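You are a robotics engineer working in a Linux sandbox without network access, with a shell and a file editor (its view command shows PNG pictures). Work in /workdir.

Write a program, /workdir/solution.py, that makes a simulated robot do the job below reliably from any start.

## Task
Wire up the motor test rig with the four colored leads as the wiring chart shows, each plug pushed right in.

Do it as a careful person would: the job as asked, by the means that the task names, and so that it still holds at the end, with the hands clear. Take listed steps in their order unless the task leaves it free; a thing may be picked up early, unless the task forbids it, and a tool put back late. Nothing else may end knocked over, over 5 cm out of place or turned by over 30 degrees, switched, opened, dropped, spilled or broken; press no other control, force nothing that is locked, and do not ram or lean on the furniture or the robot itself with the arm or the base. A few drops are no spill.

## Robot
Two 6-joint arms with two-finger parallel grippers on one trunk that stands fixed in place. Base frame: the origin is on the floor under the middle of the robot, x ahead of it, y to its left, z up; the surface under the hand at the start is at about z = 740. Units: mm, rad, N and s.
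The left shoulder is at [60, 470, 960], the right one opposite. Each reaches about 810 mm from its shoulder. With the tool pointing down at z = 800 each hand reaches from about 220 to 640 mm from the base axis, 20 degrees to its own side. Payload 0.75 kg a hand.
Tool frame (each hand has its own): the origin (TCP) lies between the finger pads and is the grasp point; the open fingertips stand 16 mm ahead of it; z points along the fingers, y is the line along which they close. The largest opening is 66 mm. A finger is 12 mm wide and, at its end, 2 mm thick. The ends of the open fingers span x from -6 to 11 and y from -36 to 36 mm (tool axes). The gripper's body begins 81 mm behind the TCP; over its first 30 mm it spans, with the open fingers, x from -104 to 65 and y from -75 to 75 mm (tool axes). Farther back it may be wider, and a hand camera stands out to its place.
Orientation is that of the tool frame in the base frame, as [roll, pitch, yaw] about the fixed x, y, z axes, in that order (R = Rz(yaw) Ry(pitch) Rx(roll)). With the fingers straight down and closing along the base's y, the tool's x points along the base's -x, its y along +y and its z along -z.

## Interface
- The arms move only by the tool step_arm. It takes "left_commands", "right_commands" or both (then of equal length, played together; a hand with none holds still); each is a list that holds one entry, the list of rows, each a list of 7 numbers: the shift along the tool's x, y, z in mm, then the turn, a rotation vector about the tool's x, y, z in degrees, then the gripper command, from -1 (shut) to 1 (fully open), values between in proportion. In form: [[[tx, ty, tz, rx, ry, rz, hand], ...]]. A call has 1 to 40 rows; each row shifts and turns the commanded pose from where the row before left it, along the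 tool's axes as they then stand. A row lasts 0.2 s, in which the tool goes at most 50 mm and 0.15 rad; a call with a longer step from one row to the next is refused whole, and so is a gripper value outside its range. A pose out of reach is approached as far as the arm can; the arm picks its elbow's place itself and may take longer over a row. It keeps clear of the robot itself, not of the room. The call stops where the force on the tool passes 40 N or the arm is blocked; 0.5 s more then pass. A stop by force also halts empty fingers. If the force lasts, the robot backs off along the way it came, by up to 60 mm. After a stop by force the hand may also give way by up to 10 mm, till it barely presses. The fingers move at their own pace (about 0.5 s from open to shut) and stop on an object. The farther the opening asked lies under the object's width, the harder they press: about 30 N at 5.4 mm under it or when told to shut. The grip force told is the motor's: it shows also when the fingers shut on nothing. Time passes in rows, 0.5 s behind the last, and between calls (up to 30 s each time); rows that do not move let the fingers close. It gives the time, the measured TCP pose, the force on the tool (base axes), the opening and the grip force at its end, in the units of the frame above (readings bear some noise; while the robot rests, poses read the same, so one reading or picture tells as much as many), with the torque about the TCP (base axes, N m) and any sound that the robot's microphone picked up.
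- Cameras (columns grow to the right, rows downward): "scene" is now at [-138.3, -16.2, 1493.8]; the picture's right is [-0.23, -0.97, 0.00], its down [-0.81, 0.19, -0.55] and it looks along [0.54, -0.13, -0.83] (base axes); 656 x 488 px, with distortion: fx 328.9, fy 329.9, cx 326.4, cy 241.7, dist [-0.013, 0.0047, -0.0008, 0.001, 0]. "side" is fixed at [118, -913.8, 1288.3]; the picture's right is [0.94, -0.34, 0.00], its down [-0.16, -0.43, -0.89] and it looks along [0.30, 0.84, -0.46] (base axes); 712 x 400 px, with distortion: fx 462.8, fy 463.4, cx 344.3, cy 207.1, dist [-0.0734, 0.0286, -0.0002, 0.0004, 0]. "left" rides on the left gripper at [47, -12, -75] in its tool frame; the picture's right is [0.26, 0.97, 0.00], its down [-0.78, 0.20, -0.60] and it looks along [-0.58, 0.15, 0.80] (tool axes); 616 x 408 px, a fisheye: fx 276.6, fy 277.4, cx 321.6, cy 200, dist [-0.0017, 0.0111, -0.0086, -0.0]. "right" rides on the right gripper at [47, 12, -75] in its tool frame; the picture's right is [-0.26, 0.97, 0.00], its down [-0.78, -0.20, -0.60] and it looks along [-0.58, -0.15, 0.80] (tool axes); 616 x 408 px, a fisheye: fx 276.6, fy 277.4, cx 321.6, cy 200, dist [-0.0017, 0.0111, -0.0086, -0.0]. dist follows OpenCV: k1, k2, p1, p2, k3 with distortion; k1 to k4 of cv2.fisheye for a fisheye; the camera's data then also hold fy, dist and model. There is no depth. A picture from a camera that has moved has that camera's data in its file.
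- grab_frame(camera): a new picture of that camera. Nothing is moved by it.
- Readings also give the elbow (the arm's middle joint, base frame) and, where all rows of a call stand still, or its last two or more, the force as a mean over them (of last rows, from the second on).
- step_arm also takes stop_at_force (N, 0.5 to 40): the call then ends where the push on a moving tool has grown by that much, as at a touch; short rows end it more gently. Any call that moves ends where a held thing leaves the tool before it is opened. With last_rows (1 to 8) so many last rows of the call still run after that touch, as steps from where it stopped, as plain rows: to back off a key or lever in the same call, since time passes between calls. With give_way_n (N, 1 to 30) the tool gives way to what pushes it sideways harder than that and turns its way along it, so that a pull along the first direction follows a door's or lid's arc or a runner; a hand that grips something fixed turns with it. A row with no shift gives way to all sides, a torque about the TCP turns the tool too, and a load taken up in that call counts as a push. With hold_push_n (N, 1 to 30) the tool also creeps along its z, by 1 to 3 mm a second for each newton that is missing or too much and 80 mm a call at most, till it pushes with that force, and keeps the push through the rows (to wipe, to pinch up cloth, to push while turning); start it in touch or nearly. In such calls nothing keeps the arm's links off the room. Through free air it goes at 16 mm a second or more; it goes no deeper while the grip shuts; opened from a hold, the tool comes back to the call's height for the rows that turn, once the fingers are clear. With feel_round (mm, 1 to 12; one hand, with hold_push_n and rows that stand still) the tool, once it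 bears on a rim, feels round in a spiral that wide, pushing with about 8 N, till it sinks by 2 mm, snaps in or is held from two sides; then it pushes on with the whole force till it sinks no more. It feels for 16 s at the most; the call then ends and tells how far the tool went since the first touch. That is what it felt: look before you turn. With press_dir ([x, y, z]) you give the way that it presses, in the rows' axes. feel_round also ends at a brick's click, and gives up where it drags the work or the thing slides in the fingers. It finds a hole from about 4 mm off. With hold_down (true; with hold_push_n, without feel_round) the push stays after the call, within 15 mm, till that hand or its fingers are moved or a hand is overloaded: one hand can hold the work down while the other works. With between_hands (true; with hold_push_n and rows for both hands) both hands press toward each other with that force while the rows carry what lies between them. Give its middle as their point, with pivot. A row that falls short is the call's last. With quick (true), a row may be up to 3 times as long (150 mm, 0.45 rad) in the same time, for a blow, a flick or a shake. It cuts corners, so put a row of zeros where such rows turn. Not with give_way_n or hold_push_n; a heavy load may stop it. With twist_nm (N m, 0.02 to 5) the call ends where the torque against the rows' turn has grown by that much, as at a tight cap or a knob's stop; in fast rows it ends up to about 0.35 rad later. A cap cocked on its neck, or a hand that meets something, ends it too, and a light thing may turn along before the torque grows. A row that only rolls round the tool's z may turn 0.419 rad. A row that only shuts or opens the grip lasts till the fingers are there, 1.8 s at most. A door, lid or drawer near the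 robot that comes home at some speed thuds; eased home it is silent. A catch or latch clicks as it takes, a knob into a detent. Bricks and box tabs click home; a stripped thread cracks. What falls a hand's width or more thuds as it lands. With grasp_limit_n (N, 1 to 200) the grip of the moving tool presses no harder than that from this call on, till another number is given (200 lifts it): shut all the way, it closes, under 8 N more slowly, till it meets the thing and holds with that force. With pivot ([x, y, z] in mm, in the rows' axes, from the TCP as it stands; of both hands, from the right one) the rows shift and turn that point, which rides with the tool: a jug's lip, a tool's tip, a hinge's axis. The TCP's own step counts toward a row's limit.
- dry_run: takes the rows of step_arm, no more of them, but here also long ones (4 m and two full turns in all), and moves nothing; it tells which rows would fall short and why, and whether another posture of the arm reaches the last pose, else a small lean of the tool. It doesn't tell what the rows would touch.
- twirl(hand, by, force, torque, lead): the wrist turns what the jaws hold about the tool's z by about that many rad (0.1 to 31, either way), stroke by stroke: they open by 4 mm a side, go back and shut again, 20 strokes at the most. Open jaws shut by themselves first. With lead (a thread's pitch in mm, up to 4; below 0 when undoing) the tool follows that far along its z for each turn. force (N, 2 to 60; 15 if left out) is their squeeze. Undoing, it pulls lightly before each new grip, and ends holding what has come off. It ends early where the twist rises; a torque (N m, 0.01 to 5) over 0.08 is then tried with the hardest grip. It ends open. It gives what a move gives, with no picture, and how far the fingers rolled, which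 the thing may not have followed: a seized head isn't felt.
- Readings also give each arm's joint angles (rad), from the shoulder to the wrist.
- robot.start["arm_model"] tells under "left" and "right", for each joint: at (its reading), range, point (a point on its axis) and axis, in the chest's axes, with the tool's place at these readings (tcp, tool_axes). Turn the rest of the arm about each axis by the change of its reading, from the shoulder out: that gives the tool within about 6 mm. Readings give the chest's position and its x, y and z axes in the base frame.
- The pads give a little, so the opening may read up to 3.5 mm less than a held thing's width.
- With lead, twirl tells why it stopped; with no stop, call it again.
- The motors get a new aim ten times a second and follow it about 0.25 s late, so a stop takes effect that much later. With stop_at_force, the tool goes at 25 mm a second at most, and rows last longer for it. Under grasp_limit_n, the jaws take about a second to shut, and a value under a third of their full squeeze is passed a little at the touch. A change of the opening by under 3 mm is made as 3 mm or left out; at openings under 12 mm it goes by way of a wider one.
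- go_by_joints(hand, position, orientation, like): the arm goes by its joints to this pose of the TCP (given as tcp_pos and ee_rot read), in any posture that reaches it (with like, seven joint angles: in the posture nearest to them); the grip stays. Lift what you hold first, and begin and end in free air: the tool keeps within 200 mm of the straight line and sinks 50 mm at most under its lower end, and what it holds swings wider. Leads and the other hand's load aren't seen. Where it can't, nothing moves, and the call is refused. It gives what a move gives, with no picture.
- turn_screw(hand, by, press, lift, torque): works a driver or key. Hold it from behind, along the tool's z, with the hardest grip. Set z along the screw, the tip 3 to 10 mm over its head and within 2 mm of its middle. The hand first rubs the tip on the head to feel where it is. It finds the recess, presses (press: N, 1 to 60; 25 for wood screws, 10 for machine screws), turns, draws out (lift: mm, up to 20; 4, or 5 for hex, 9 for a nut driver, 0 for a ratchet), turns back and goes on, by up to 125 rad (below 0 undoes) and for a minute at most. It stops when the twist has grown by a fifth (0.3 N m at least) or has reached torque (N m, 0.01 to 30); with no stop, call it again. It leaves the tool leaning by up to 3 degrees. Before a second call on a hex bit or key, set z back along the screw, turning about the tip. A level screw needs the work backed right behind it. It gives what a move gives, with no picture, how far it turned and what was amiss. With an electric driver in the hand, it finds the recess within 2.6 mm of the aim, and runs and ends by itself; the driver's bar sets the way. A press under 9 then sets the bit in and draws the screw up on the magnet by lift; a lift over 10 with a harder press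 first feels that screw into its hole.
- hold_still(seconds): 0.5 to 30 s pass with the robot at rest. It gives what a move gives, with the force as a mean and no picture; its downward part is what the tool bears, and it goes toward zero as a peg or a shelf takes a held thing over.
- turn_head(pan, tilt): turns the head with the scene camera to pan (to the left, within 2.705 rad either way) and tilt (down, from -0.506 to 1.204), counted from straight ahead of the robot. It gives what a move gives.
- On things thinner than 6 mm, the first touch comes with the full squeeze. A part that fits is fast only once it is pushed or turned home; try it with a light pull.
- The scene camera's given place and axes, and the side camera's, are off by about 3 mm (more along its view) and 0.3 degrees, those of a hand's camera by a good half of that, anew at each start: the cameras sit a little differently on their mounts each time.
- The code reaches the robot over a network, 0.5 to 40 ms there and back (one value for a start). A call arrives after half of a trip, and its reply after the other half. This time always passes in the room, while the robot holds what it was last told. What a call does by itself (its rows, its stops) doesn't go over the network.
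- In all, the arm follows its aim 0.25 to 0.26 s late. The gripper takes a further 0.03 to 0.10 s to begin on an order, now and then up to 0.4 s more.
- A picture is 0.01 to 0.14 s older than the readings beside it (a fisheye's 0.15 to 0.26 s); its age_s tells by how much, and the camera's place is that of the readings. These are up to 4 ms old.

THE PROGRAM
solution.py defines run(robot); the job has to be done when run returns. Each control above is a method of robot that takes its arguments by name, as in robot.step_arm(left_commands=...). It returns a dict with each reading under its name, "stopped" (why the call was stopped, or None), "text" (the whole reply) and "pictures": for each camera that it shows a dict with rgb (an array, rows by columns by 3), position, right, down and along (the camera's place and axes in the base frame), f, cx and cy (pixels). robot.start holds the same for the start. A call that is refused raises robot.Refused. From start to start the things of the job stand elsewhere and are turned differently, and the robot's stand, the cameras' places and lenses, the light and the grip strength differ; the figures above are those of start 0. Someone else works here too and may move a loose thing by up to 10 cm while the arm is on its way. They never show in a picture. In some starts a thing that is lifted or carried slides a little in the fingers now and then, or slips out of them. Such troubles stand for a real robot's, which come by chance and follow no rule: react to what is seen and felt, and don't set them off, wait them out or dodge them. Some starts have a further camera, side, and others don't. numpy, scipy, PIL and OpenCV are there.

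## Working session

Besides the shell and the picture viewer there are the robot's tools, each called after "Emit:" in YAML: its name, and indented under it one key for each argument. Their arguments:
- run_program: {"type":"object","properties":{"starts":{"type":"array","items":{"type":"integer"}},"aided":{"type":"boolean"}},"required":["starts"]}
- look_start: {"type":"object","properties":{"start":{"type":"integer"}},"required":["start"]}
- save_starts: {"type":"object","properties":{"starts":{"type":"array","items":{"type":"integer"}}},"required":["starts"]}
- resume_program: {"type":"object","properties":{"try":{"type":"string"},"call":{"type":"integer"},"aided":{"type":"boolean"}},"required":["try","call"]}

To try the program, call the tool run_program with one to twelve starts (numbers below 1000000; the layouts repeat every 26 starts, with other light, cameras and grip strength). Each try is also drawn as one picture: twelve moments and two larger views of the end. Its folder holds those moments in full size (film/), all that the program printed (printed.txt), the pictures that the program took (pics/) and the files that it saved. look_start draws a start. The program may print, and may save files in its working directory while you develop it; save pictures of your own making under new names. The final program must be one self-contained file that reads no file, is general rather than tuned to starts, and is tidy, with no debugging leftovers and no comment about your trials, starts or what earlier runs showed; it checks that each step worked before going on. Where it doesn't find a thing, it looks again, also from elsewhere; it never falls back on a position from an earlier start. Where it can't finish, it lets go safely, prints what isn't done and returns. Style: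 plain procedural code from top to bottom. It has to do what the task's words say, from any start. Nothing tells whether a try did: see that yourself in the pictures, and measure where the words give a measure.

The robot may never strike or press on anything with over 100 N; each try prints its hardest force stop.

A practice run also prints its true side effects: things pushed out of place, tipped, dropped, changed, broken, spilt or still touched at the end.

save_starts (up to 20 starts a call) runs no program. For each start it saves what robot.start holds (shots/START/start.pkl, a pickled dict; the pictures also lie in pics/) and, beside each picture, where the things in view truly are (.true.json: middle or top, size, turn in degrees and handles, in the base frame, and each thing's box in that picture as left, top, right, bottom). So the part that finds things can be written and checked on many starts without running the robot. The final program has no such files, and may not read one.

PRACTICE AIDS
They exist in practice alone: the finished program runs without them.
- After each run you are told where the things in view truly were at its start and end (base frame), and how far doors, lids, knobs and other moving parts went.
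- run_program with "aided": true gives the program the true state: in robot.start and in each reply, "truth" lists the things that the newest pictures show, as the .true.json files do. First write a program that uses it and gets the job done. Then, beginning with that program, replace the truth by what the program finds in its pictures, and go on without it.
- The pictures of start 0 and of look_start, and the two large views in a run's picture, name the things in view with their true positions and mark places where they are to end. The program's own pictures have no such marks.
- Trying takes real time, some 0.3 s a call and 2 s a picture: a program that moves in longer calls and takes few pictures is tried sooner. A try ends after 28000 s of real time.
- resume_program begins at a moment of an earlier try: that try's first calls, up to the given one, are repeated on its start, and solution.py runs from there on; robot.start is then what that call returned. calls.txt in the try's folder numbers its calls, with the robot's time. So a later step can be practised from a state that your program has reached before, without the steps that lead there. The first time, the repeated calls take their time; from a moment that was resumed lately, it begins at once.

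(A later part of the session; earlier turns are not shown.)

```bash
cd /workdir; sed -n 1,480p src/d_job.py
```

```text
# ---------------------------------------------------------------- overview

def survey(bot, rig):
    """Looks at the whole table with the hands out of the way; returns the view if it shows the rig."""
    for hand in HANDS:
        park(bot, rig, hand)
    pan = (0.0, 0.15, -0.15)[rig.searches % 3]
    if pan != bot.pan:
        note(bot, bot.robot.turn_head(pan=pan, tilt=0.85))
        bot.pan = pan
    TAG[0] = ('survey', dict(rig.boxes), list(rig.filled))  #D
    view = look(bot, 'scene')
    boxes = {}
    for name in BOXES:
        p, R, share = box_from_above(view, name, rig.boxes.get(name))
        if name in rig.boxes and (share < 0.7 or np.linalg.norm(p - rig.boxes[name][0]) > 8):
            p, R, share = max((p, R, share), box_from_above(view, name), key=lambda found: found[2])
        if name not in rig.boxes or share < 0.7 or np.linalg.norm(p - rig.boxes[name][0]) > 3: print(' box', name, p, round(np.degrees(heading_of(R))), round(share, 2))  #D
        if share < 0.5:
            return None
        boxes[name] = p, R
    rig.boxes, rig.at_first, rig.holds, rig.seen = boxes, rig.at_first or dict(boxes), {}, {}
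    rig.map = map_table(view, rig)
    return view if rig.map else None


def map_table(view, rig):
    """The table before the boxes as the head camera sees it; None if the mat isn't found."""
    for name, low, high in blocks_of(rig):
        hide(view, rig.boxes[name][0] + grid(*zip(low, high)) @ rig.boxes[name][1].T)
    places, colours, seen = top_view(view, np.arange(170, 640, 2.0), np.arange(-600, 600, 2.0), TABLE + PLUG_HALF)
    for name, (p, R) in rig.boxes.items():
        local = (places - p) @ R
        seen &= (local[..., 0] < -10) | (np.abs(local[..., 1]) > BOXES[name]['half'] + 35)
    maps = colour_maps(colours, seen, 2.0)
    mat = cv2.morphologyEx(maps.pop('mat').astype(np.uint8), cv2.MORPH_OPEN, np.ones((9, 9)))
    _, labels, stats, _ = cv2.connectedComponentsWithStats(cv2.morphologyEx(mat, cv2.MORPH_CLOSE, np.ones((17, 17))))
    if len(stats) < 2:
        return None
    hull = cv2.convexHull(cv2.findNonZero((labels == 1 + np.argmax(stats[1:, 4])).astype(np.uint8)))
    on_mat = cv2.fillConvexPoly(np.zeros_like(mat), hull, 1)
    # The lane is a strip of the mat that lies before the loops of the connected leads.
    lane = max(places[on_mat > 0][:, 0].min() + 50, rig.boxes['controller'][0][0] - 215)
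    cables = cable_maps(colours, seen, 2.0)
    return SimpleNamespace(places=places, likeness=maps, cables=cables, lane=lane, eye=view['p'],
                           off_mat=2 * cv2.distanceTransform(1 - on_mat, cv2.DIST_L2, 3), barred=~seen | (on_mat == 0))


def marks_near(places, marks, colour):
    """How many of the marks for a colour lie close to each place."""
    return sum(np.linalg.norm((places - mark)[..., :2], axis=-1) < 25 for other, mark in marks if other == colour)


def loose_plugs(rig, colour):
    """The likeliest loose plugs of a colour in the overview, without those looked for in vain."""
    penalty = 0.45 * ramp(rig.map.off_mat, 0, 6) + marks_near(rig.map.places, rig.in_vain, colour)
    spots = best_spots(rig.map.places, rig.map.likeness[colour], PLUG_SHAPE, len(free_sockets(rig, colour)), penalty)
    for spot in spots:
        spot.mapped_at, spot.crowding = spot.p, crowding(rig, spot)
    return [spot for spot in spots if spot.score > 0.4]


def anchor_of(rig, colour):
    """The place on the table under the rear of the lead's plug that is in, if one is."""
    for socket in rig.wiring[colour]:
        if socket in rig.filled:
            p, R = socket_pose(rig, socket)
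            return p - R @ [40, 0, SOCKET_HEIGHT - PLUG_HALF]
    return None


def near_anchor(rig, colour, places):
    """How surely, from 0 to 1, places on the table lie where the lead comes down from its plug that is in."""
    anchor = anchor_of(rig, colour)
    return 0 if anchor is None else ramp(np.linalg.norm(places - anchor, axis=-1), 110, 60)


def cable_spots(rig, colour, plugs):
    """Places where a lead's cable can be pinched near a loose end, each with its length from the anchor."""
    places, cables, anchor = rig.map.places, rig.map.cables, anchor_of(rig, colour)
    own = ramp(cv2.GaussianBlur(2 * cables[colour] - sum(cables.values()), (0, 0), 1), 0.05, 0.4) * ~rig.map.barred
    points = places[own > 0.5]
    if not len(points):
        return []
    ends = [anchor] if anchor is not None else [plug.p for plug in plugs] or points[:1]
    tree = cKDTree(points)
    gaps, first = tree.query(ends)
    along = np.min(dijkstra(tree.sparse_distance_matrix(tree, 25), indices=first) + gaps[:, None], 0)
    length = np.where(np.isinf(along), cKDTree(ends).query(points)[0], along)[tree.query(places)[1]]
    penalty = 0.3 * covered(rig, places) + marks_near(places, rig.mishaps, colour)
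    for plug in plugs:
        apart = np.linalg.norm(places - plug.p, axis=-1)
        penalty += apart < 42
        if anchor is not None and plug.score > SURE:
            on_tail = (apart < 95) & ((plug.p - places) @ rot_z(plug.heading)[:, 0] > 0.8 * apart)
            length = np.where(on_tail, SLACK - apart, np.minimum(length, SLACK - np.maximum(apart, 110)))
    to_end = length if anchor is None else SLACK - length
    penalty += np.abs(to_end - 55) / 300 + 0.4 * near_anchor(rig, colour, places)
    spots = best_spots(places, own.astype(np.float32), CABLE_SHAPE, 6, penalty)
    for spot in spots:
        spot.length = length[spot.cell]
    return [spot for spot in spots if spot.score > 0.1]


def crowding(rig, plug):
    """The length of cable that lies or hovers where the fingers would close around a plug."""
    near = np.linalg.norm(rig.map.places - plug.p, axis=-1) < 80
    R, sight = rot_z(plug.heading), plug.p - rig.map.eye
    local, inside = (rig.map.places[near] - plug.p) @ R, False
    for height in range(0, 37, 6):
        along, aside, _ = (local + height * sight @ R / sight[2]).T
        inside |= (along > -24 - 0.5 * height) & (along < 12) & (np.abs(aside) < 17)
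    own = (np.abs(local[:, 1]) < 11) & (local[:, 0] < 38)
    return 0.6 * np.sum(sum(rig.map.cables.values())[near] * inside * ~own)


def under_loop(rig, colour, places):
    """How surely, from 0 to 1, places on the table lie under a lead's loop once it is connected."""
    (a, A), (b, B) = (socket_pose(rig, socket) for socket in rig.wiring[colour])
    span, offset = np.linalg.norm(b - a), places - (a + b) / 2
    inside = np.minimum(span / 2 - np.abs(offset @ unit(b - a)), 170 - 0.3 * span + offset @ unit(A[:, 0] + B[:, 0]))
    return ramp(inside, -35, 5)


def covered(rig, places):
    return sum(under_loop(rig, colour, places) for colour in rig.wiring if not free_sockets(rig, colour))


def laying_cost(rig, colour):
    """For each place of the overview, how ill it suits a plug of this colour that is to be taken again."""
    clutter = np.maximum(rig.map.barred, sum(rig.map.cables.values()) - 0.7 * rig.map.cables[colour])
    overhung = covered(rig, rig.map.places) + near_anchor(rig, colour, rig.map.places)
    return 30 * cv2.blur(clutter.astype(np.float32), (35, 35)) + 4 * overhung


def free_places(rig, colour, *near):
    """The best places for laying a plug down near the given points, and their costs."""
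    places, anchor = rig.map.places[::12, ::12].reshape(-1, 3), anchor_of(rig, colour)
    way = sum(np.linalg.norm(places - point, axis=-1) for point in near)
    cost = laying_cost(rig, colour)[::12, ::12].ravel() + (way + np.abs(places[:, 1])) / 150
    if anchor is not None:
        cost += np.maximum(np.linalg.norm(places - anchor, axis=-1) - (LEAD - 75), 0) / 8
    order = np.argsort(cost)[:150]
    return places[order], cost[order]


# ---------------------------------------------------------------- planning

def grasp_pose(plug, tilt, backward=False):
    """The hand's pose with the fingertips on the table, beside the middle of a plug's body."""
    R = tool_axes(plug.heading + np.pi * backward, tilt)
    return plug.p - rot_z(plug.heading) @ [-3 if backward else 9, 0, PLUG_HALF - 1] - R @ HEEL, R


def seat_pose(p, R, tilt, roll):
    """The hand's pose around a plug that is home in the socket at p."""
    T = R @ tool_axes(0, tilt, roll)
    return p - R @ rot([roll, 0, 0]) @ [PLUG_FRONT + 9, 0, PLUG_HALF] - T @ HEEL, T


def strain(arm, rig, poses):
    """A cost for passing close to limits or things; infinite where a pose can't be taken."""
    room = min(leeway(arm, *pose) for pose in poses)
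    if room < 0:
        return np.inf
    gap = min(clearance(rig, *pose) for pose in poses)
    return np.inf if gap < 3 else 3 * ramp(room, 0.25, 0) ** 2 + 8 * ramp(gap, 16, 3) ** 2


def grasp_strain(arm, rig, plug, tilt, backward=False):
    p, R = grasp_pose(plug, tilt, backward)
    return strain(arm, rig, [(p - back * R[:, 2], R) for back in (0, 50, HOVER)] + [(p + 50 * UP, R)])


def possible_holds(bot, rig, hand):
    """The poses in which a hand can press on the controller's heat sink or lid, with their costs."""
    foot, Q = rig.boxes['controller']
    arm, side, holds = bot.arms[hand], HANDS[hand], []
    points = np.vstack([HAND_POINTS[HAND_POINTS[:, 2] < -35], WRIST_POINTS])
    spots = np.vstack([grid([72, 92], [0, 25, 48], [BOXES['controller']['height']]),
                       grid([24], [25, 50, 80], [BOXES['controller']['top']])])
    for (x, y, z), heading, tilt, spin in itertools.product(spots, np.radians(range(-90, 16, 15)),
                                                            (0.3, 0.55, 0.75, 0.9, 1.0), (-1, -0.5, 0, 0.5, 1)):
        T = tool_axes(side * heading, tilt) @ rot_z(spin)
        p = foot + Q @ [x, side * y, z] - T @ [2.5, 0, 17]
        room = min(leeway(arm, p + height * UP, T) for height in (0, -20, 45))
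        gap = clearance(rig, p, T, points) if room > 0.08 else 0
        if gap > 10:
            cost = y / 60 + tilt + 0.3 * abs(spin) + 2 * ramp(room, 0.3, 0.08) ** 2 + 2 * ramp(gap, 30, 10) ** 2
            holds.append(SimpleNamespace(cost=cost, p=p, R=T, body=body_of(arm, p, T)[::2]))
    return sorted(holds, key=lambda hold: hold.cost)


def best_hold(bot, rig, hand, busy_pose, least_gap):
    """The cost of the best hold that keeps clear of the other arm in its pose, and that hold."""
    if hand not in rig.holds:
        rig.holds[hand] = possible_holds(bot, rig, hand)
    busy, best = cKDTree(body_of(bot.arms[OTHER[hand]], *busy_pose)), (np.inf, None)
    for hold in rig.holds[hand]:
        if hold.cost >= best[0]:
            break
        gap = busy.query(hold.body, distance_upper_bound=75)[0].min()
        cost = hold.cost + 4 * ramp(gap, 75, 35) ** 2
        if gap > least_gap and cost < best[0]:
            best = cost, hold
            hold.gap = gap  #D
    return best


def ways_to_plug_in(bot, rig, socket):
    """For each hand and tilt of the fingers that will do at a socket: the cost and the best roll."""
    p, R = socket_pose(rig, socket)
    ways, drift = {}, np.linalg.norm(rig.boxes['controller'][0] - rig.at_first['controller'][0])
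    for hand, tilt in itertools.product(HANDS, (0.25, 0.35, 0.45, 0.55, 0.62)):
        best = np.inf, 0
        for roll in (0, 0.15, -0.15, 0.3, -0.3, 0.45, -0.45):
            home, T = seat_pose(p, R, tilt, roll)
            poses = [(home - back * R[:, 0], T) for back in (0, 40, 88)] + [(p + R @ OVER_SOCKET, T)]
            cost = strain(bot.arms[hand], rig, poses) + 3 * abs(roll) + 6 * abs(tilt - 0.42)
            if socket[0] == 'controller' and cost < best[0]:
                # The controller is light: unheld, it gives way, above all to a push near its ends.
                unheld = (7 if abs(socket_offset(socket)[1]) > 50 else 3) + drift / 4
                cost += min(0.4 * best_hold(bot, rig, OTHER[hand], (home, T), 36)[0], unheld)
            best = min(best, (cost, roll))
        if best[0] < np.inf:
            ways[hand, tilt] = best
    return ways


def make_move(cost, target, hand, tilt, backward, socket=None, roll=0.0, lay_at=None):
    return SimpleNamespace(cost=cost, target=target, hand=hand, tilt=tilt, backward=backward,
                           socket=socket, roll=roll, lay_at=lay_at)


def easiest_grasps(bot, rig, target):
    grasps = sorted((grasp_strain(bot.arms[hand], rig, target, tilt, backward) + 2 * abs(tilt - 0.25) + backward,
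                     hand, tilt, backward)
                    for hand, tilt, backward in itertools.product(HANDS, (0, 0.12, 0.25, 0.4, 0.55), (False, True)))
    return [grasp for grasp in grasps if grasp[0] < np.inf][:4]


def plan_direct(bot, rig, plug, socket, ways):
    """The easiest way to take a plug from where it lies right to a socket; its cost is infinite if there is none."""
    best = make_move(np.inf, plug, None, 0, False)
    for (hand, tilt), (cost, roll) in sorted(ways.items(), key=lambda way: way[1]):
        if cost < best.cost:
            cost += grasp_strain(bot.arms[hand], rig, plug, tilt)
            best = make_move(cost, plug, hand, tilt, False, socket, roll) if cost < best.cost else best
    return best


def plan_relay(bot, rig, colour, plug, socket, ways):
    """The easiest way to lay a plug on a free place from which it can go right to a socket."""
    grasps = easiest_grasps(bot, rig, plug)
    places, cost = free_places(rig, colour, plug.p, socket_pose(rig, socket)[0])

    @functools.cache
    def onward(k, steps):
        laid = SimpleNamespace(p=places[k], heading=np.radians(15 * steps))
        return min(plan_direct(bot, rig, laid, socket, ways).cost, 16)

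    best, least = make_move(np.inf, plug, None, 0, False), np.inf
    for k in range(len(places)):
        if not grasps or cost[k] + grasps[0][0] + min(ways.values())[0] > least:
            break
        # Let go, the plug springs most of the way round to where its cable trails.
        trailing = np.arctan2(*(places[k] - plug.p + 100 * rot_z(plug.heading)[:, 0])[1::-1])
        for heading in np.radians(range(-90, 91, 30)):
            laid = SimpleNamespace(p=places[k], heading=heading)
            bend = wrap(trailing - heading)
            second = np.mean([onward(k, round((heading + 0.6 * bend) / np.radians(15)) + d) for d in (-1, 1)])
            if second < 16 and cost[k] + grasps[0][0] + second < least:
                first, *grasp = min((grasp[0] + grasp_strain(bot.arms[grasp[1]], rig, laid, *grasp[2:]), *grasp[1:])
                                    for grasp in grasps)
                total = cost[k] + first + second + 0.3 * bend ** 2
                if total < least:
                    best, least = make_move(first + second, plug, *grasp, socket, lay_at=laid), total
    return best


def plan_move(bot, rig, colour, plugs, ways):
    """What to do next with a lead: a plug, the hand that takes it and where it goes; None if nothing will do."""
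    pairs = [(plug, socket) for plug in plugs for socket in ways if ways[socket]]
    direct = [plan_direct(bot, rig, plug, socket, ways[socket]) for plug, socket in pairs]

    def burden(plug, socket):
        way = np.linalg.norm(plug.p - socket_pose(rig, socket)[0])
        return way / 100 + 5 * covered(rig, plug.p) + min(plug.crowding / 8, 3) + 4 * ramp(plug.score, 1, 0.6)

    def other_end(plug, socket):
        cost = sum(min(move.cost, 8) + 0.8 * burden(*pair) for pair, move in zip(pairs, direct)
                   if pair[0] is not plug and pair[1] != socket)
        # The lead should neither cross itself nor come to lie over its other plug.
        here = socket_pose(rig, socket)[0][1]
        for other, there in itertools.product(plugs, rig.wiring[colour]):
            if other is not plug and there != socket:
                side = np.sign(other.p[1] - plug.p[1])
                cost += 3 * (side * (socket_pose(rig, there)[0][1] - here) < 0) + 3 * ramp(side * (other.p[1] - here), 50, 20)
        return cost

    best, least, detour = None, np.inf, 3.5 + 2 * rig.relays[colour]
    for (plug, socket), move in sorted(zip(pairs, direct), key=lambda entry: burden(*entry[0])):
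        besides = burden(plug, socket) + other_end(plug, socket) + 6 * marks_near(plug.mapped_at, rig.mishaps, colour)
        if not may_take(rig, colour, plug):
            continue
        if min(ways[socket].values())[0] + detour < min(move.cost, least - besides):
            relay = plan_relay(bot, rig, colour, plug, socket, ways[socket])
            relay.cost += detour
            move = min(move, relay, key=lambda option: option.cost)
        if move.cost + besides < least:
            best, least = move, move.cost + besides
    return best


def may_take(rig, colour, plug):
    """A plug is left alone if taking it has gone wrong twice; if it lies under other leads, tugs come first."""
    lies_free = plug.score > SURE and covered(rig, plug.mapped_at) < 0.95
    return marks_near(plug.mapped_at, rig.mishaps, colour) < 2 and (lies_free or rig.tugs[colour] >= 2)


def plan_tug(bot, rig, colour, plugs):
    """The easiest way to pinch a lead's cable and draw its loose end to a free place; None if there is none."""
    anchor, room = anchor_of(rig, colour), laying_cost(rig, colour).astype(np.float32)
    places = rig.map.places[::10, ::10].reshape(-1, 3)
    socket = np.mean([socket_pose(rig, s)[0] for s in free_sockets(rig, colour)], 0)
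    # The fingers must not catch a lead that is plugged in.
    tied = sum(cable * (other != colour and anchor_of(rig, other) is not None) for other, cable in rig.map.cables.items())
    tied = cv2.dilate(ramp(cv2.blur(tied, (3, 3)), 0.25, 0.5), np.ones((7, 7)))

    def at(image, points):
        return sample(image, (points - rig.map.places[0, 0])[..., 1::-1] / 2).max(0)

    best = None
    for spot in cable_spots(rig, colour, plugs):
        ends = [plug.p - spot.p for plug in plugs if plug.score > SURE or np.linalg.norm(plug.p - spot.p) < 130]
        end = min(ends, key=np.linalg.norm, default=np.zeros(3))
        shift = places - spot.p
        trailing = places + np.linalg.norm(end) * unit(end - shift)
        pushed = ramp(unit(shift) @ unit(end), 0, 1) * ramp(np.linalg.norm(end), 35, 100)
        way = spot.p + np.linspace(0.1, 1, 14)[:, None, None] * shift
        cost = sum(at(room, points[None]) for points in (places, places + end, trailing)) / 2
        cost += 2 * covered(rig, places - shift / 2) + 12 * at(tied, way) + 6 * pushed
        cost += np.abs(np.linalg.norm(shift, axis=1) - 110) / 25 + np.linalg.norm(places - socket, axis=1) / 200
        cost += crowding(rig, spot) / 6 - 8 * spot.score
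        if anchor is not None:
            reach = max(spot.length - 10, np.linalg.norm(spot.p - anchor))
            cost[np.linalg.norm(places - anchor, axis=1) > reach] = np.inf
        for (first, *grasp), k in itertools.product(easiest_grasps(bot, rig, spot), np.argsort(cost)[:25]):
            if first + cost[k] < (best.cost if best else np.inf):
                laid = SimpleNamespace(p=places[k], heading=spot.heading)
                total = first + cost[k] + strain(bot.arms[grasp[0]], rig, [grasp_pose(laid, *grasp[1:])])
                if total < (best.cost if best else np.inf):
                    best = make_move(total, spot, *grasp, lay_at=laid)
    return best


def choose_lead(rig, loose):
    """The lead to go on with: a begun one, or else one that lies near its sockets and will bury no loose plugs."""
    def cost(colour):
        free = free_sockets(rig, colour)
        ways = [np.linalg.norm(plug.p - socket_pose(rig, s)[0]) for plug in loose[colour] for s in free]
        buried = sum(under_loop(rig, colour, np.array([plug.p for plug in plugs])).min()
                     for other, plugs in loose.items() if other != colour and plugs)
        begun = 8 * (len(free) == 1) + 5 * (rig.relays[colour] + rig.tugs[colour] > 0)
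        return np.mean(ways or 600) / 100 + min(buried, 1) - begun + 3 * max(rig.failures[colour] - 2, 0)

    return min(loose, key=cost)


# ---------------------------------------------------------------- taking and laying down

def hover(bot, rig, colour, move, find):
    """Brings the open hand over the move's target; returns the target as it is seen from there, or None."""
    print(' plan', move.hand, move.target.p, round(np.degrees(move.target.heading)), 'tilt', move.tilt, move.backward, move.socket, (move.lay_at.p, round(np.degrees(move.lay_at.heading))) if move.lay_at else move.roll, round(move.cost, 1))  #D
    park(bot, rig, OTHER[move.hand])
    p, R = grasp_pose(move.target, move.tilt, move.backward)
    bot.arms[move.hand].grip = OPEN / 33 - 1
    if not travel(bot, rig, move.hand, p - HOVER * R[:, 2], R):
        return None
    TAG[0] = ('hover' if find is plug_on_table else 'cable', colour, move.target)  #D
    return find(look(bot, move.hand), colour, move.target, 50)


def approach(bot, rig, colour, plugs, sockets):
    """Brings a hand over one of the plugs; returns the move that suits it as it is seen from there."""
    ways = {socket: ways_to_plug_in(bot, rig, socket) for socket in sockets}
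    for _ in range(4):
        move = plan_move(bot, rig, colour, plugs, ways)
        if not move:
            break
        plug, seen = move.target, hover(bot, rig, colour, move, plug_on_table)
        if not seen:
            rig.in_vain.append((colour, plug.mapped_at))
            return None
        as_planned = np.linalg.norm((seen.p - plug.p)[:2]) < 25 and abs(wrap(seen.heading - plug.heading)) < 0.35
        if as_planned and leeway(bot.arms[move.hand], *grasp_pose(seen, move.tilt, move.backward)) > -0.02:
            move.target, move.mapped_at = seen, plug.mapped_at
            return move
        plug.p, plug.heading = np.r_[seen.p[:2], plug.p[2]], seen.heading
    rig.mishaps += [(colour, plug.mapped_at) for plug in plugs]
    return None


def close_in(bot, colour, move, find):
    """Goes down toward the target in two steps and follows it; returns the two views of it, or None."""
    looks = []
    for back in (55, 26):
        p, R = grasp_pose(move.target, move.tilt, move.backward)
        if not settle(bot, move.hand, p - back * R[:, 2], R, 3):
            return None
        TAG[0] = ('near' if find is plug_on_table else 'cable', colour, move.target)  #D
        view = look(bot, move.hand)
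        seen = find(view, colour, move.target, 20)
        if not seen or abs(wrap(seen.heading - move.target.heading)) > 0.5:
            return None
        move.target = seen
        looks.append((view, seen))
    return looks


def pinch(bot, move):
    """Sets the fingertips on the table beside the target and shuts them; returns the opening, or None."""
    hand, target = move.hand, move.target
    p, R = grasp_pose(target, move.tilt, move.backward)
    if not touch_down(bot, hand, p, R, 8):
        return None
    # The table's height tells how far along the line of sight the target lies.
    tcp, T = measured(bot, hand)
    height = (tcp + T @ HEEL)[2] + PLUG_HALF
    rise = height - target.p[2]
    target.p = np.r_[(target.p + (rise - 0.4 * np.clip(rise, -6, 6)) * target.sight)[:2], height]
    p, R = grasp_pose(target, move.tilt, move.backward)
    if not (nudge(bot, hand, p + 6 * UP, R) and nudge(bot, hand, p + 3 * UP, R)
            and settle(bot, hand, p + 0.3 * UP, R, (3, 3, 1.6), 4) and set_fingers(bot, hand, 0)):
        return None
    print('   grip', bot.reply[hand + '_opening'], bot.reply[hand + '_gripper_force'], measured(bot, hand)[0] - p, force_on(bot, hand))  #D
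    return bot.reply[hand + '_opening']


def square_up(bot, move):
    """Grips a plug that stands on an edge afresh with the hand rolled, so that it turns flat; returns its axes."""
    hand, middle, (p, R) = move.hand, move.target.p, measured(bot, move.hand)
    axes = level = rot_z(move.target.heading)
    for roll in (0.33, -0.33):
        turn = rot(roll * level[:, 0])
        q, Q = middle + turn @ (p - middle) + 1.5 * UP, turn @ R
        if HELD + 2 < bot.reply[hand + '_opening'] < HELD + 5 and leeway(bot.arms[hand], q, Q) > -0.02:
            axes = turn @ level
            if set_fingers(bot, hand, 18) and all(nudge(bot, hand, q + h * UP, Q, free=h > 0) for h in (5, 3, 0)):
                set_fingers(bot, hand, 0)
            print('   square', roll, bot.reply[hand + '_opening'], measured(bot, hand)[0] - q, force_on(bot, hand))  #D
    return axes


def take(bot, colour, move, wary):
    """Takes the plug under the hand and lifts it; returns its pose in the tool's frame, or None."""
    hand, looks = move.hand, close_in(bot, colour, move, plug_on_table)
    if not looks:
        return None
    others = [other for other in TINT if other != colour or not move.backward]
    in_the_way = cable_in_the_way(looks, others, -move.tilt if move.backward else move.tilt)
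    if in_the_way: print('   in the way', in_the_way)  #D
    if in_the_way > (12 if wary else 60) or not pinch(bot, move):
        return None
    axes = square_up(bot, move)
    tcp, T = measured(bot, hand)
    if abs(bot.reply[hand + '_opening'] - HELD) > 0.8:
        return None
    if not (nudge(bot, hand, tcp + 50 * UP, T, free=False) and holds_plug(bot, hand)):
        return None
    return (move.target.p - tcp) @ T * [1, 0, 1], T.T @ axes


def let_go(bot, hand):
    """Opens the fingers and draws them clear of the plug."""
    p, R = measured(bot, hand)
    set_fingers(bot, hand, OPEN)
    return nudge(bot, hand, p + 15 * UP - 20 * R[:, 2], R, free=False)
```

```bash
cd /workdir; sed -n 481,969p src/d_job.py
```

```text
def lay_down(bot, rig, hand, p, R):
    done = travel(bot, rig, hand, p + 50 * UP, R) and touch_down(bot, hand, p, R, 7)
    done = done and nudge(bot, hand, measured(bot, hand)[0] + 2 * UP, R, free=False)
    return let_go(bot, hand) and done


def tug(bot, rig, colour, plugs):
    """Draws a lead by its cable till a plug that can't be taken where it is lies free; True if it was drawn."""
    move = plan_tug(bot, rig, colour, plugs)
    if not move:
        print('RESULT no tug')  #D
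        return False
    mapped_at, hand = move.target.p, move.hand
    move.target = hover(bot, rig, colour, move, cable_on_table)
    drawn = bool(move.target and close_in(bot, colour, move, cable_on_table) and (pinch(bot, move) or 0) > 0.8)
    if drawn:
        p, R = measured(bot, hand)
        way = np.linspace(p, p + move.lay_at.p - mapped_at, 8) + 14 * UP
        drawn = all(nudge(bot, hand, point, R, free=False) and np.linalg.norm(measured(bot, hand)[0] - point) < 11
                    for point in way)
    if bot.arms[hand].grip < -0.9:
        let_go(bot, hand)
    if not drawn:
        rig.mishaps.append((colour, mapped_at))
    print('RESULT tug', drawn)  #D
    return drawn


def draw_along(bot, rig, move):
    """Lifts the lead and carries it along the lane till its other end lies free before the controller's middle."""
    hand, middle = move.hand, rig.boxes['controller'][0][1]
    side = np.sign(socket_pose(rig, move.socket)[0][1] - middle)
    for height, x, tilt in itertools.product((220, 170, 120), rig.map.lane + np.array([30, 60, 0]), (0.4, 0.2, 0.6)):
        y = middle + side * np.sqrt(LEAD ** 2 - (height - 20) ** 2)
        poses = [(np.array([x, y + part * (measured(bot, hand)[0][1] - y), TABLE + height]),
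                  tool_axes(-part * HANDS[hand], tilt)) for part in (0.6, 0)]
        if all(leeway(bot.arms[hand], *pose) > 0.1 for pose in poses):
            print('   draw', height, x, tilt)  #D
            return all(travel(bot, rig, hand, *pose) for pose in poses)
    return True


# ---------------------------------------------------------------- plugging in

# A hand is turned by some degrees from how it reads. So a job has the socket's axes twice:
# as that hand sees them (R) and as it has to move along them (axes).

def note_socket(job, view, hole, R):
    tcp = view['tool'][0]
    job.hole, job.R = tcp + job.axes @ R.T @ (hole - tcp), R


def socket_in(job, view):
    """The pose in which a view of the job's hand should show the socket."""
    tcp = view['tool'][0]
    return tcp + job.R @ job.axes.T @ (job.hole - tcp), job.R


def at_socket(job, p, T):
    """The reading with which the hand has this pose in the socket's frame."""
    return job.hole + job.axes @ p, job.R @ T


def find_socket(bot, rig, job):
    """Looks at the box from above its face and notes where the socket is; returns the view, or None."""
    name, (p, R) = job.socket[0], socket_pose(rig, job.socket)
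    last = rig.seen.get((job.hand, name))
    for aside in (0, 25 * HANDS[job.hand]):
        if not travel(bot, rig, job.hand, p + R @ (OVER_SOCKET + [0, aside, 0]), R @ tool_axes(0, job.tilt, job.roll)):
            return None
        TAG[0] = ('box', job.socket, last or rig.boxes[name])  #D
        view = look(bot, job.hand)
        foot, Q, share = box_from_hand(view, name, *(last or rig.boxes[name]), rig.filled)
        print('   box', job.socket[1], (foot + Q @ socket_offset(job.socket) - p) @ R, np.degrees(rotvec(R.T @ Q)), round(share, 2))  #D
        if share > 0.5:
            if last:   # a push may have shifted the box
                turned = rot_z(heading_of(Q) - heading_of(last[1])) @ R
                rig.boxes[name], rig.holds = (rig.boxes[name][0] + (foot - last[0]) * [1, 1, 0], turned), {}
            rig.seen[job.hand, name], job.axes = (foot, Q), rig.boxes[name][1]
            note_socket(job, view, foot + Q @ socket_offset(job.socket), Q)
            return view
    return None


def pin_place(bot, job):
    """Where the tip of the held plug's pin is in the socket's frame."""
    p, T = measured(bot, job.hand)
    return (p - job.hole) @ job.axes + T @ (job.held[0] + job.held[1] @ PIN_TIP) @ job.R


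def around_pin(job, depth, aside=(0, 0), pitch=0.0, yaw=0.0):
    """The hand's pose in the socket's frame with the pin at this depth, in line or leaning about the mouth."""
    lean = rot([0, pitch, yaw])
    T = lean @ rot_y(-0.03) @ rot([job.roll, 0, 0]) @ job.held[1].T
    return [depth / 2, *aside] + lean[:, 0] * depth / 2 - T @ (job.held[0] + job.held[1] @ PIN_TIP), T


def pin_pose(job, *place, **lean):
    return at_socket(job, *around_pin(job, *place, **lean))


def look_at_pin(bot, job, span, over_mat):
    """Measures the held plug and its socket in one picture; False if either isn't seen."""
    view = look(bot, job.hand)
    LOG[-1]['tag'] = ('socket', job.colour, job.socket, *socket_in(job, view), job.held, span)  #D
    plug_share = 1
    if over_mat or job.colour != 'black':   # before a dark box, a black plug's outline isn't sure
        job.held, plug_share = plug_in_hand(view, job.colour, job.held)
    tcp, T = view['tool']
    plug = tcp + T @ job.held[0], T @ job.held[1]
    hole, R, share = socket_from_hand(view, job.socket, *socket_in(job, view), plug, span)
    moved = (hole - socket_in(job, view)[0]) @ R  #D
    if share > 0.55:
        note_socket(job, view, hole, R)
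    print('   socket moved', moved, round(share, 2), 'tip', job.held[0] + job.held[1] @ PIN_TIP, round(plug_share, 2), 'at', pin_place(bot, job))  #D
    return share > 0.55 and plug_share > 0.4 and holds_plug(bot, job.hand)


def has_room(bot, rig, job, depth):
    """Whether the hand can hold the pin at this depth; the rig is known as the head camera sees it."""
    p, T = around_pin(job, depth)
    hole, R = socket_pose(rig, job.socket)
    return leeway(bot.arms[job.hand], *at_socket(job, p, T)) > -0.05 and clearance(rig, hole + R @ p, R @ T) > 0


def line_up(bot, rig, job, stage):
    """Brings the pin close before the hole in three stages with a look at each; a failed look goes one back."""
    for attempt in range(7):
        depth, span = ((-70, 14), (-22, 6), (-8, 3))[stage]
        # From afar, the socket shows between the fingers only with the hand a little to the side.
        aside = job.aim + [HANDS[job.hand] * (depth + 8) * (0.22, 0.22, 0.36, 0.08)[attempt % 4], 0]
        if not (has_room(bot, rig, job, depth) and has_room(bot, rig, job, 12)):
            print('   strained')  #D
            return False
        if not all(nudge(bot, job.hand, *pin_pose(job, depth - back, aside)) for back in (6, 0)):
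            return False
        seen = look_at_pin(bot, job, span, stage == 0)
        if not holds_plug(bot, job.hand) or seen and stage == 2:
            return seen
        stage = stage + 1 if seen else max(stage - 1, 0)
    return False


def rock(bot, job, push):
    """Pushes or pulls the plug while the hand rocks about the pin, so that the pin doesn't bind."""
    depth = pin_place(bot, job)[0]
    sway = (0.07 if depth < 9 else 0.045) * np.sin(np.linspace(0, 2 * np.pi, 13))
    done = press_through(bot, job.hand, [pin_pose(job, depth, job.aim, a, job.yaw) for a in sway], push * job.axes[:, 0])
    job.aim = np.clip((job.aim + pin_place(bot, job)[1:]) / 2, (-10, -1.2), (10, 1.2))
    print('     push', push, pin_place(bot, job), force_on(bot, job.hand) @ job.R, truth(bot, job))  #D
    return done


def ease_off(bot, hand):
    send(bot, hand, [pressing(bot.arms[hand], *measured(bot, hand), np.zeros(3))])


def feed_pin(bot, job):
    """Feeds the pin gently into the hole; False if it meets the box's face instead."""
    hand = job.hand
    for depth in (-5.5, -4.6, -4, -3.4, -2.8, -2.2):
        if not nudge(bot, hand, *pin_pose(job, depth, job.aim)):
            return False
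        miss = np.linalg.norm(pin_place(bot, job)[1:] - job.aim)
        if depth > -5 and miss < 0.7:
            break
    if miss > 2.5:
        print('     off aim', pin_place(bot, job))  #D
        return False
    note(bot, bot.robot.hold_still(seconds=0.5))
    rest = force_on(bot, hand)
    trace = [str(pin_place(bot, job))]  #D
    for depth in np.arange(1.5, 14, 2):
        if not nudge(bot, hand, *pin_pose(job, depth, job.aim), free=False, still=2):
            return False
        trace.append('%.1f:%.0f' % (pin_place(bot, job)[0], (force_on(bot, hand) - rest) @ job.R[:, 0]))  #D
        if (rest - force_on(bot, hand)) @ job.axes[:, 0] > 4.5 and pin_place(bot, job)[0] < depth - 1.5:
            break
    print('     in', job.aim, ' '.join(trace), pin_place(bot, job), truth(bot, job))  #D
    first = pin_place(bot, job)[0]
    inside = min(first + 3.5, 8.5)
    for push in (5, 7, 7, 9, 9):
        if first < -3 or pin_place(bot, job)[0] > inside or not rock(bot, job, push):
            break
    return pin_place(bot, job)[0] > inside


def draw_back(bot, job):
    now, *aside = pin_place(bot, job)
    for depth in (now, now - 4, now - 9, min(now - 12, -22)):
        nudge(bot, job.hand, *pin_pose(job, depth, aside, yaw=job.yaw), free=False)


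def hold_controller(bot, rig, job):
    """Presses with the other hand's shut fingers on top of the controller, if it can; returns the hold."""
    hand, (p, T) = OTHER[job.hand], measured(bot, job.hand)
    arm, hold = bot.arms[hand], best_hold(bot, rig, hand, (p + 8 * job.axes[:, 0], T), 29)[1]
    if hold:
        arm.grip = -0.9
        if travel(bot, rig, hand, hold.p + 45 * UP, hold.R) and touch_down(bot, hand, hold.p, hold.R, 16):
            for force in (12, 21):
                send(bot, hand, [pressing(arm, *measured(bot, hand), -force * UP)], still=2, step=5)
        print('   hold', round(hold.cost, 1), round(min(hold.gap, 99)), measured(bot, hand)[0] - hold.p, force_on(bot, hand), round(np.arccos(-hold.R[2, 2]), 2))  #D
    return hold


def push_home(bot, job, box_held):
    """Pushes the plug, harder whenever it sticks, till it snaps or the box gives way; True if it snapped."""
    push, catch = 7, np.inf
    for _ in range(18):
        depth = pin_place(bot, job)[0]
        if push >= 9 and catch == np.inf:
            catch = np.clip(depth + 1, 12, 17)
        slide = max(depth - catch, 0)
        if not box_held and push >= 9:   # a sliding box turns away from the push
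            job.yaw = -np.sign(socket_offset(job.socket)[1]) * (0.009 + 0.008 * slide)
        if bot.snaps > job.snaps or slide > 12 or push > 25 or not rock(bot, job, push):
            break
        push += 2 * (pin_place(bot, job)[0] < depth + 1)
    ease_off(bot, job.hand)
    return bot.snaps > job.snaps


def pull_out(bot, job):
    """Rocks a plug back out of its socket; False if it stays in."""
    outside, pops = pin_place(bot, job)[0] - 8, bot.pops
    for pull in (5, 7, 9, 9, 11, 11, 11, 13):
        if not (holds_plug(bot, job.hand) and rock(bot, job, -pull)):
            break
        if pin_place(bot, job)[0] < outside:
            draw_back(bot, job)
            bot.pops = pops
            return True
    ease_off(bot, job.hand)
    return False


def seat_plug(bot, rig, job):
    """Pushes a plug whose pin has entered home, or else takes it out again; True if it is left in."""
    hold = job.socket[0] == 'controller' and bot.snaps == job.snaps and hold_controller(bot, rig, job)
    left_in = push_home(bot, job, bool(hold)) or not pull_out(bot, job)
    if hold:
        nudge(bot, OTHER[job.hand], hold.p + 45 * UP, hold.R, free=False)
        park(bot, rig, OTHER[job.hand])
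    return left_in


def make_job(bot, colour, socket, hand, tilt, roll, held=None):
    return SimpleNamespace(colour=colour, socket=socket, hand=hand, tilt=tilt, roll=roll, held=held,
                           hole=None, R=None, axes=None, aim=np.zeros(2), yaw=0.0, snaps=bot.snaps)


def face_socket(bot, rig, job):
    """Finds the socket from above and lowers the held plug before it."""
    if not (find_socket(bot, rig, job) and holds_plug(bot, job.hand)):
        return False
    p, T = pin_pose(job, -80, (-14 * HANDS[job.hand], 0))
    return send(bot, job.hand, [(p + 70 * UP, T), (p, T)])


def plug_in(bot, rig, job):
    """Carries the held plug to its socket and pushes it home; True if it is left in."""
    aims, stage, pushes = [(0, 0), (0, 0.6), (0, -0.6), (0, 0), (0.8, 0.2), (-0.8, 0.2), (0, 1.2), (0, -1.2)], 0, 0
    while aims and pushes < 2:
        job.aim, job.yaw = np.array(aims[0], float), 0.0
        if stage == 0 and not face_socket(bot, rig, job):
            return False
        if not line_up(bot, rig, job, stage):
            draw_back(bot, job)
            return False
        if not feed_pin(bot, job):
            draw_back(bot, job)
            aims = aims[1:]
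            stage = 0 if len(aims) % 3 == 2 else 2
        elif seat_plug(bot, rig, job):
            return True
        else:
            stage, pushes = 0, pushes + 1
    return False


def release(bot, rig, job, left_in):
    """Lets go of a plug in its socket and checks it, or else lays it down; True if it is home."""
    if not left_in:
        print('RESULT not in', holds_plug(bot, job.hand))  #D
        hole, R = socket_pose(rig, job.socket)
        places = [SimpleNamespace(p=p, heading=heading_of(R)) for p in free_places(rig, job.colour, hole, hole)[0]]
        place = min(places[:40], key=lambda place: max(grasp_strain(bot.arms[job.hand], rig, place, job.tilt), 2))
        if holds_plug(bot, job.hand):
            lay_down(bot, rig, job.hand, *grasp_pose(place, job.tilt))
        else:
            let_go(bot, job.hand)
        return False
    rig.filled.append(job.socket)
    let_go(bot, job.hand)
    gap, share = gap_of(bot, rig, job)
    home = bot.snaps > job.snaps and not stands_out(gap, share)
    if not home:
        rig.doubts.append(job.socket)
    print('RESULT', 'in' if home else 'doubt', job.socket[1])  #D
    return home


def gap_of(bot, rig, job):
    """How far the plug stands out of its socket, and how well it is seen."""
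    view = find_socket(bot, rig, job)
    if not view:
        return np.inf, 0
    TAG[0] = LOG[-1]['tag'] = ('check', job.colour, job.socket, rig.boxes[job.socket[0]])  #D
    gap, share = gap_at_socket(view, job.colour, *socket_in(job, view))
    print('   check', job.socket[1], 'gap', round(gap, 1), round(share, 2))  #D
    return gap, share


def take_again(bot, job, gap):
    """Grips a plug that stands out of its socket by gap; True if it is held."""
    middle = np.array([-gap - PLUG_FRONT, 0, 0])
    p, T = seat_pose(np.array([-gap, 0, 0]), np.eye(3), job.tilt, job.roll)
    if not settle(bot, job.hand, *at_socket(job, p - 40 * T[:, 2], T), 3):
        return False
    view = look(bot, job.hand)
    hole, R = socket_in(job, view)
    LOG[-1]['tag'] = ('again', job.colour, job.socket, hole, R, (hole + R @ middle, R))  #D
    hole, R, share = socket_from_hand(view, job.socket, hole, R, (hole + R @ middle, R), 8)
    print('   again', round(share, 2))  #D
    if share < 0.3:
        return False
    note_socket(job, view, hole, R)
    if all(settle(bot, job.hand, *at_socket(job, p - back * T[:, 2], T)) for back in (18, 0)):
        set_fingers(bot, job.hand, 0)
    job.held = (middle - p) @ T, T.T
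    job.aim = pin_place(bot, job)[1:]
    return holds_plug(bot, job.hand)


def look_at_plug(bot, rig, socket):
    """Looks at a plug that is in, from up to three sides; returns a job for it, its gap and how well it is seen."""
    colour = next(colour for colour in rig.wiring if socket in rig.wiring[colour])
    rig.filled.remove(socket)
    ways = sorted(ways_to_plug_in(bot, rig, socket).items(), key=lambda way: way[1])
    rig.filled.append(socket)
    job, gap, share = None, np.inf, 0
    for (hand, tilt), (_, roll) in ways[:3]:
        park(bot, rig, OTHER[hand])
        bot.arms[hand].grip = OPEN / 33 - 1
        job = make_job(bot, colour, socket, hand, tilt, roll)
        gap, share = gap_of(bot, rig, job)
        if share > 0.35:
            break
    return job, gap, share


def stands_out(gap, share):
    return gap > 3.5 and share > 0.6


def inspect(bot, rig, socket):
    """Looks closely at a plug that is in doubt and, unless it is home, puts it in afresh; True if it is home."""
    job, gap, share = look_at_plug(bot, rig, socket)
    if gap == np.inf:
        rig.doubts.append(socket)
        return False
    # Before its black disc, a black plug can't be seen to be home.
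    if share > 0.35 and gap < 2.5 and job.colour != 'black':
        return True
    rig.filled.remove(socket)
    if share <= 0.35 or gap > 11:
        return False
    if not take_again(bot, job, gap):
        return release(bot, rig, job, True)
    return release(bot, rig, job, not pull_out(bot, job) or plug_in(bot, rig, job))


# ---------------------------------------------------------------- the job

def move_a_plug(bot, rig, colour, plugs):
    """Puts one of a lead's plugs into a socket, or lays it where that can be done from; True if it worked."""
    sockets = free_sockets(rig, colour)
    way, farthest = max((np.linalg.norm(plug.p - socket_pose(rig, s)[0]), s) for plug in plugs for s in sockets)
    # A lead from afar goes to its farthest socket first, which draws its other end along.
    from_afar = len(sockets) == 2 and way > LEAD + 35
    move = approach(bot, rig, colour, plugs, [farthest] if from_afar else sockets)
    if not move:
        print('RESULT no approach')  #D
        return False
    held = take(bot, colour, move, wary=rig.tugs[colour] < 2)
    if not held:
        print('RESULT not taken')  #D
        rig.mishaps.append((colour, move.mapped_at))
        if bot.arms[move.hand].grip < -0.9:
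            let_go(bot, move.hand)
        return False
    if move.lay_at:
        print('RESULT relay')  #D
        rig.relays[colour] += 1
        return lay_down(bot, rig, move.hand, *grasp_pose(move.lay_at, move.tilt, move.backward))
    job = make_job(bot, colour, move.socket, move.hand, move.tilt, move.roll, held)
    left_in = (not from_afar or draw_along(bot, rig, move)) and plug_in(bot, rig, job)
    if left_in:
        rig.relays[colour] = rig.tugs[colour] = 0
    return release(bot, rig, job, left_in)


def advance_a_lead(bot, rig):
    """Takes the next step with one of the leads that aren't connected yet."""
    loose = {colour: loose_plugs(rig, colour) for colour in rig.wiring if free_sockets(rig, colour)}
    colour = choose_lead(rig, loose)
    print('==', colour, round(bot.reply['t']), [(s.p[:2], round(np.degrees(s.heading)), round(float(s.score), 2)) for s in loose[colour]])  #D
    if any(may_take(rig, colour, plug) for plug in loose[colour]):
        worked = changed = move_a_plug(bot, rig, colour, loose[colour])
    elif not loose[colour] and rig.searches % 2 == 0:
        rig.searches += 1
        return
    else:
        worked = tug(bot, rig, colour, loose[colour])
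        rig.tugs[colour] += 1
        rig.searches += rig.searches % 2
        changed = worked or rig.tugs[colour] % 3 == 0
    rig.failures[colour] += not worked
    if changed:
        rig.in_vain, rig.mishaps = ([mark for mark in marks if mark[0] != colour] for marks in (rig.in_vain, rig.mishaps))


def wire_up(bot, rig):
    """Works till every plug is in and has been heard or seen to be home; True if it got there."""
    for _ in range(60):
        view = survey(bot, rig)
        rig.wiring = rig.wiring or (view and read_chart(view, rig))
        if not (view and rig.wiring):
            rig.searches += 1
        elif rig.doubts:
            print('== inspect', rig.doubts[0], round(bot.reply['t']))  #D
            socket = rig.doubts.pop(0)
            rig.inspections[socket] += 1
            if rig.inspections[socket] > 4:
                rig.doubts.append(socket)
                return False
            inspect(bot, rig, socket)
        elif len(rig.filled) < len(SOCKETS):
            advance_a_lead(bot, rig)
            if sum(rig.failures.values()) > 11: break  #D
        elif bot.pops:   # some plug has come loose since it snapped
            rig.doubts, bot.pops = list(SOCKETS), 0
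        else:
            print('== final', round(bot.reply['t']))  #D
            rig.doubts = [socket for socket in SOCKETS if stands_out(*look_at_plug(bot, rig, socket)[1:])]
            if not (rig.doubts or bot.pops):
                return True
    return False


def truth(bot, job):  #D
    tcp, T = np.array(bot.reply[job.hand + '_tcp_pos']), bot.reply.get('truth', [])  #D
    P = [x for x in T if x['name'] == job.colour + ' plug' and np.linalg.norm(x['centre'] - tcp) < 40]  #D
    B = [x for x in T if x['name'] == {'supply': 'bench supply', 'controller': 'speed controller', 'motor': 'motor stand'}[job.socket[0]]]  #D
    if not P: return ''  #D
    P = P[0]; yaw = (P['yaw'] + 180) % 180 - 90; tilt = P['tilt'] - 90  #D
    if not B: return 'T ? %s %d %d' % (np.array(P['centre'], int), yaw, tilt)  #D
    B = B[0]; Q = rot_z(np.radians(B['yaw'] + 90))  #D
    hole = np.array([*B['centre'][:2], 740.]) - (59.5 if job.socket[0] == 'supply' else 65) * Q[:, 0] + Q @ socket_offset(job.socket)  #D
    return 'T %s y%d p%d box%s%d' % ((P['centre'] + rot_z(np.radians(yaw)) @ rot_y(-np.radians(tilt)) @ [30, 0, 0] - hole) @ Q, yaw - B['yaw'] - 90, tilt, np.array(B['centre'][:2], int), B['yaw'] + 90)  #D
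  #D
  #D
def run(robot):
    bot = SimpleNamespace(robot=robot, reply=robot.start, pan=None, snaps=0, pops=0,
                          arms={hand: make_arm(robot.start, hand) for hand in HANDS})
    for hand, arm in bot.arms.items():
        arm.command = measured(bot, hand)
        arm.camera = camera_mount(bot, hand, robot.start['pictures'][hand])
    rig = SimpleNamespace(boxes={}, at_first={}, seen={}, map=None, holds={}, wiring=None, filled=[], doubts=[],
                          searches=0, in_vain=[], mishaps=[], relays=Counter(), tugs=Counter(),
                          failures=Counter(), inspections=Counter())
    try:
        done = wire_up(bot, rig)
    except robot.Refused as refusal:
        print('The robot refused a move:', refusal)
        done = False
    for hand in HANDS:
        if holds_plug(bot, hand):
            let_go(bot, hand)
        park(bot, rig, hand)
    if done:
        print('All eight plugs are home.')
    elif not rig.wiring:
        print('Not done: the rig or its chart was not found.')
    else:
        left = [' '.join(s) for s in SOCKETS if s not in rig.filled or s in rig.doubts]
        print('Not done:', ', '.join(left) or 'the last check of the plugs')
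```

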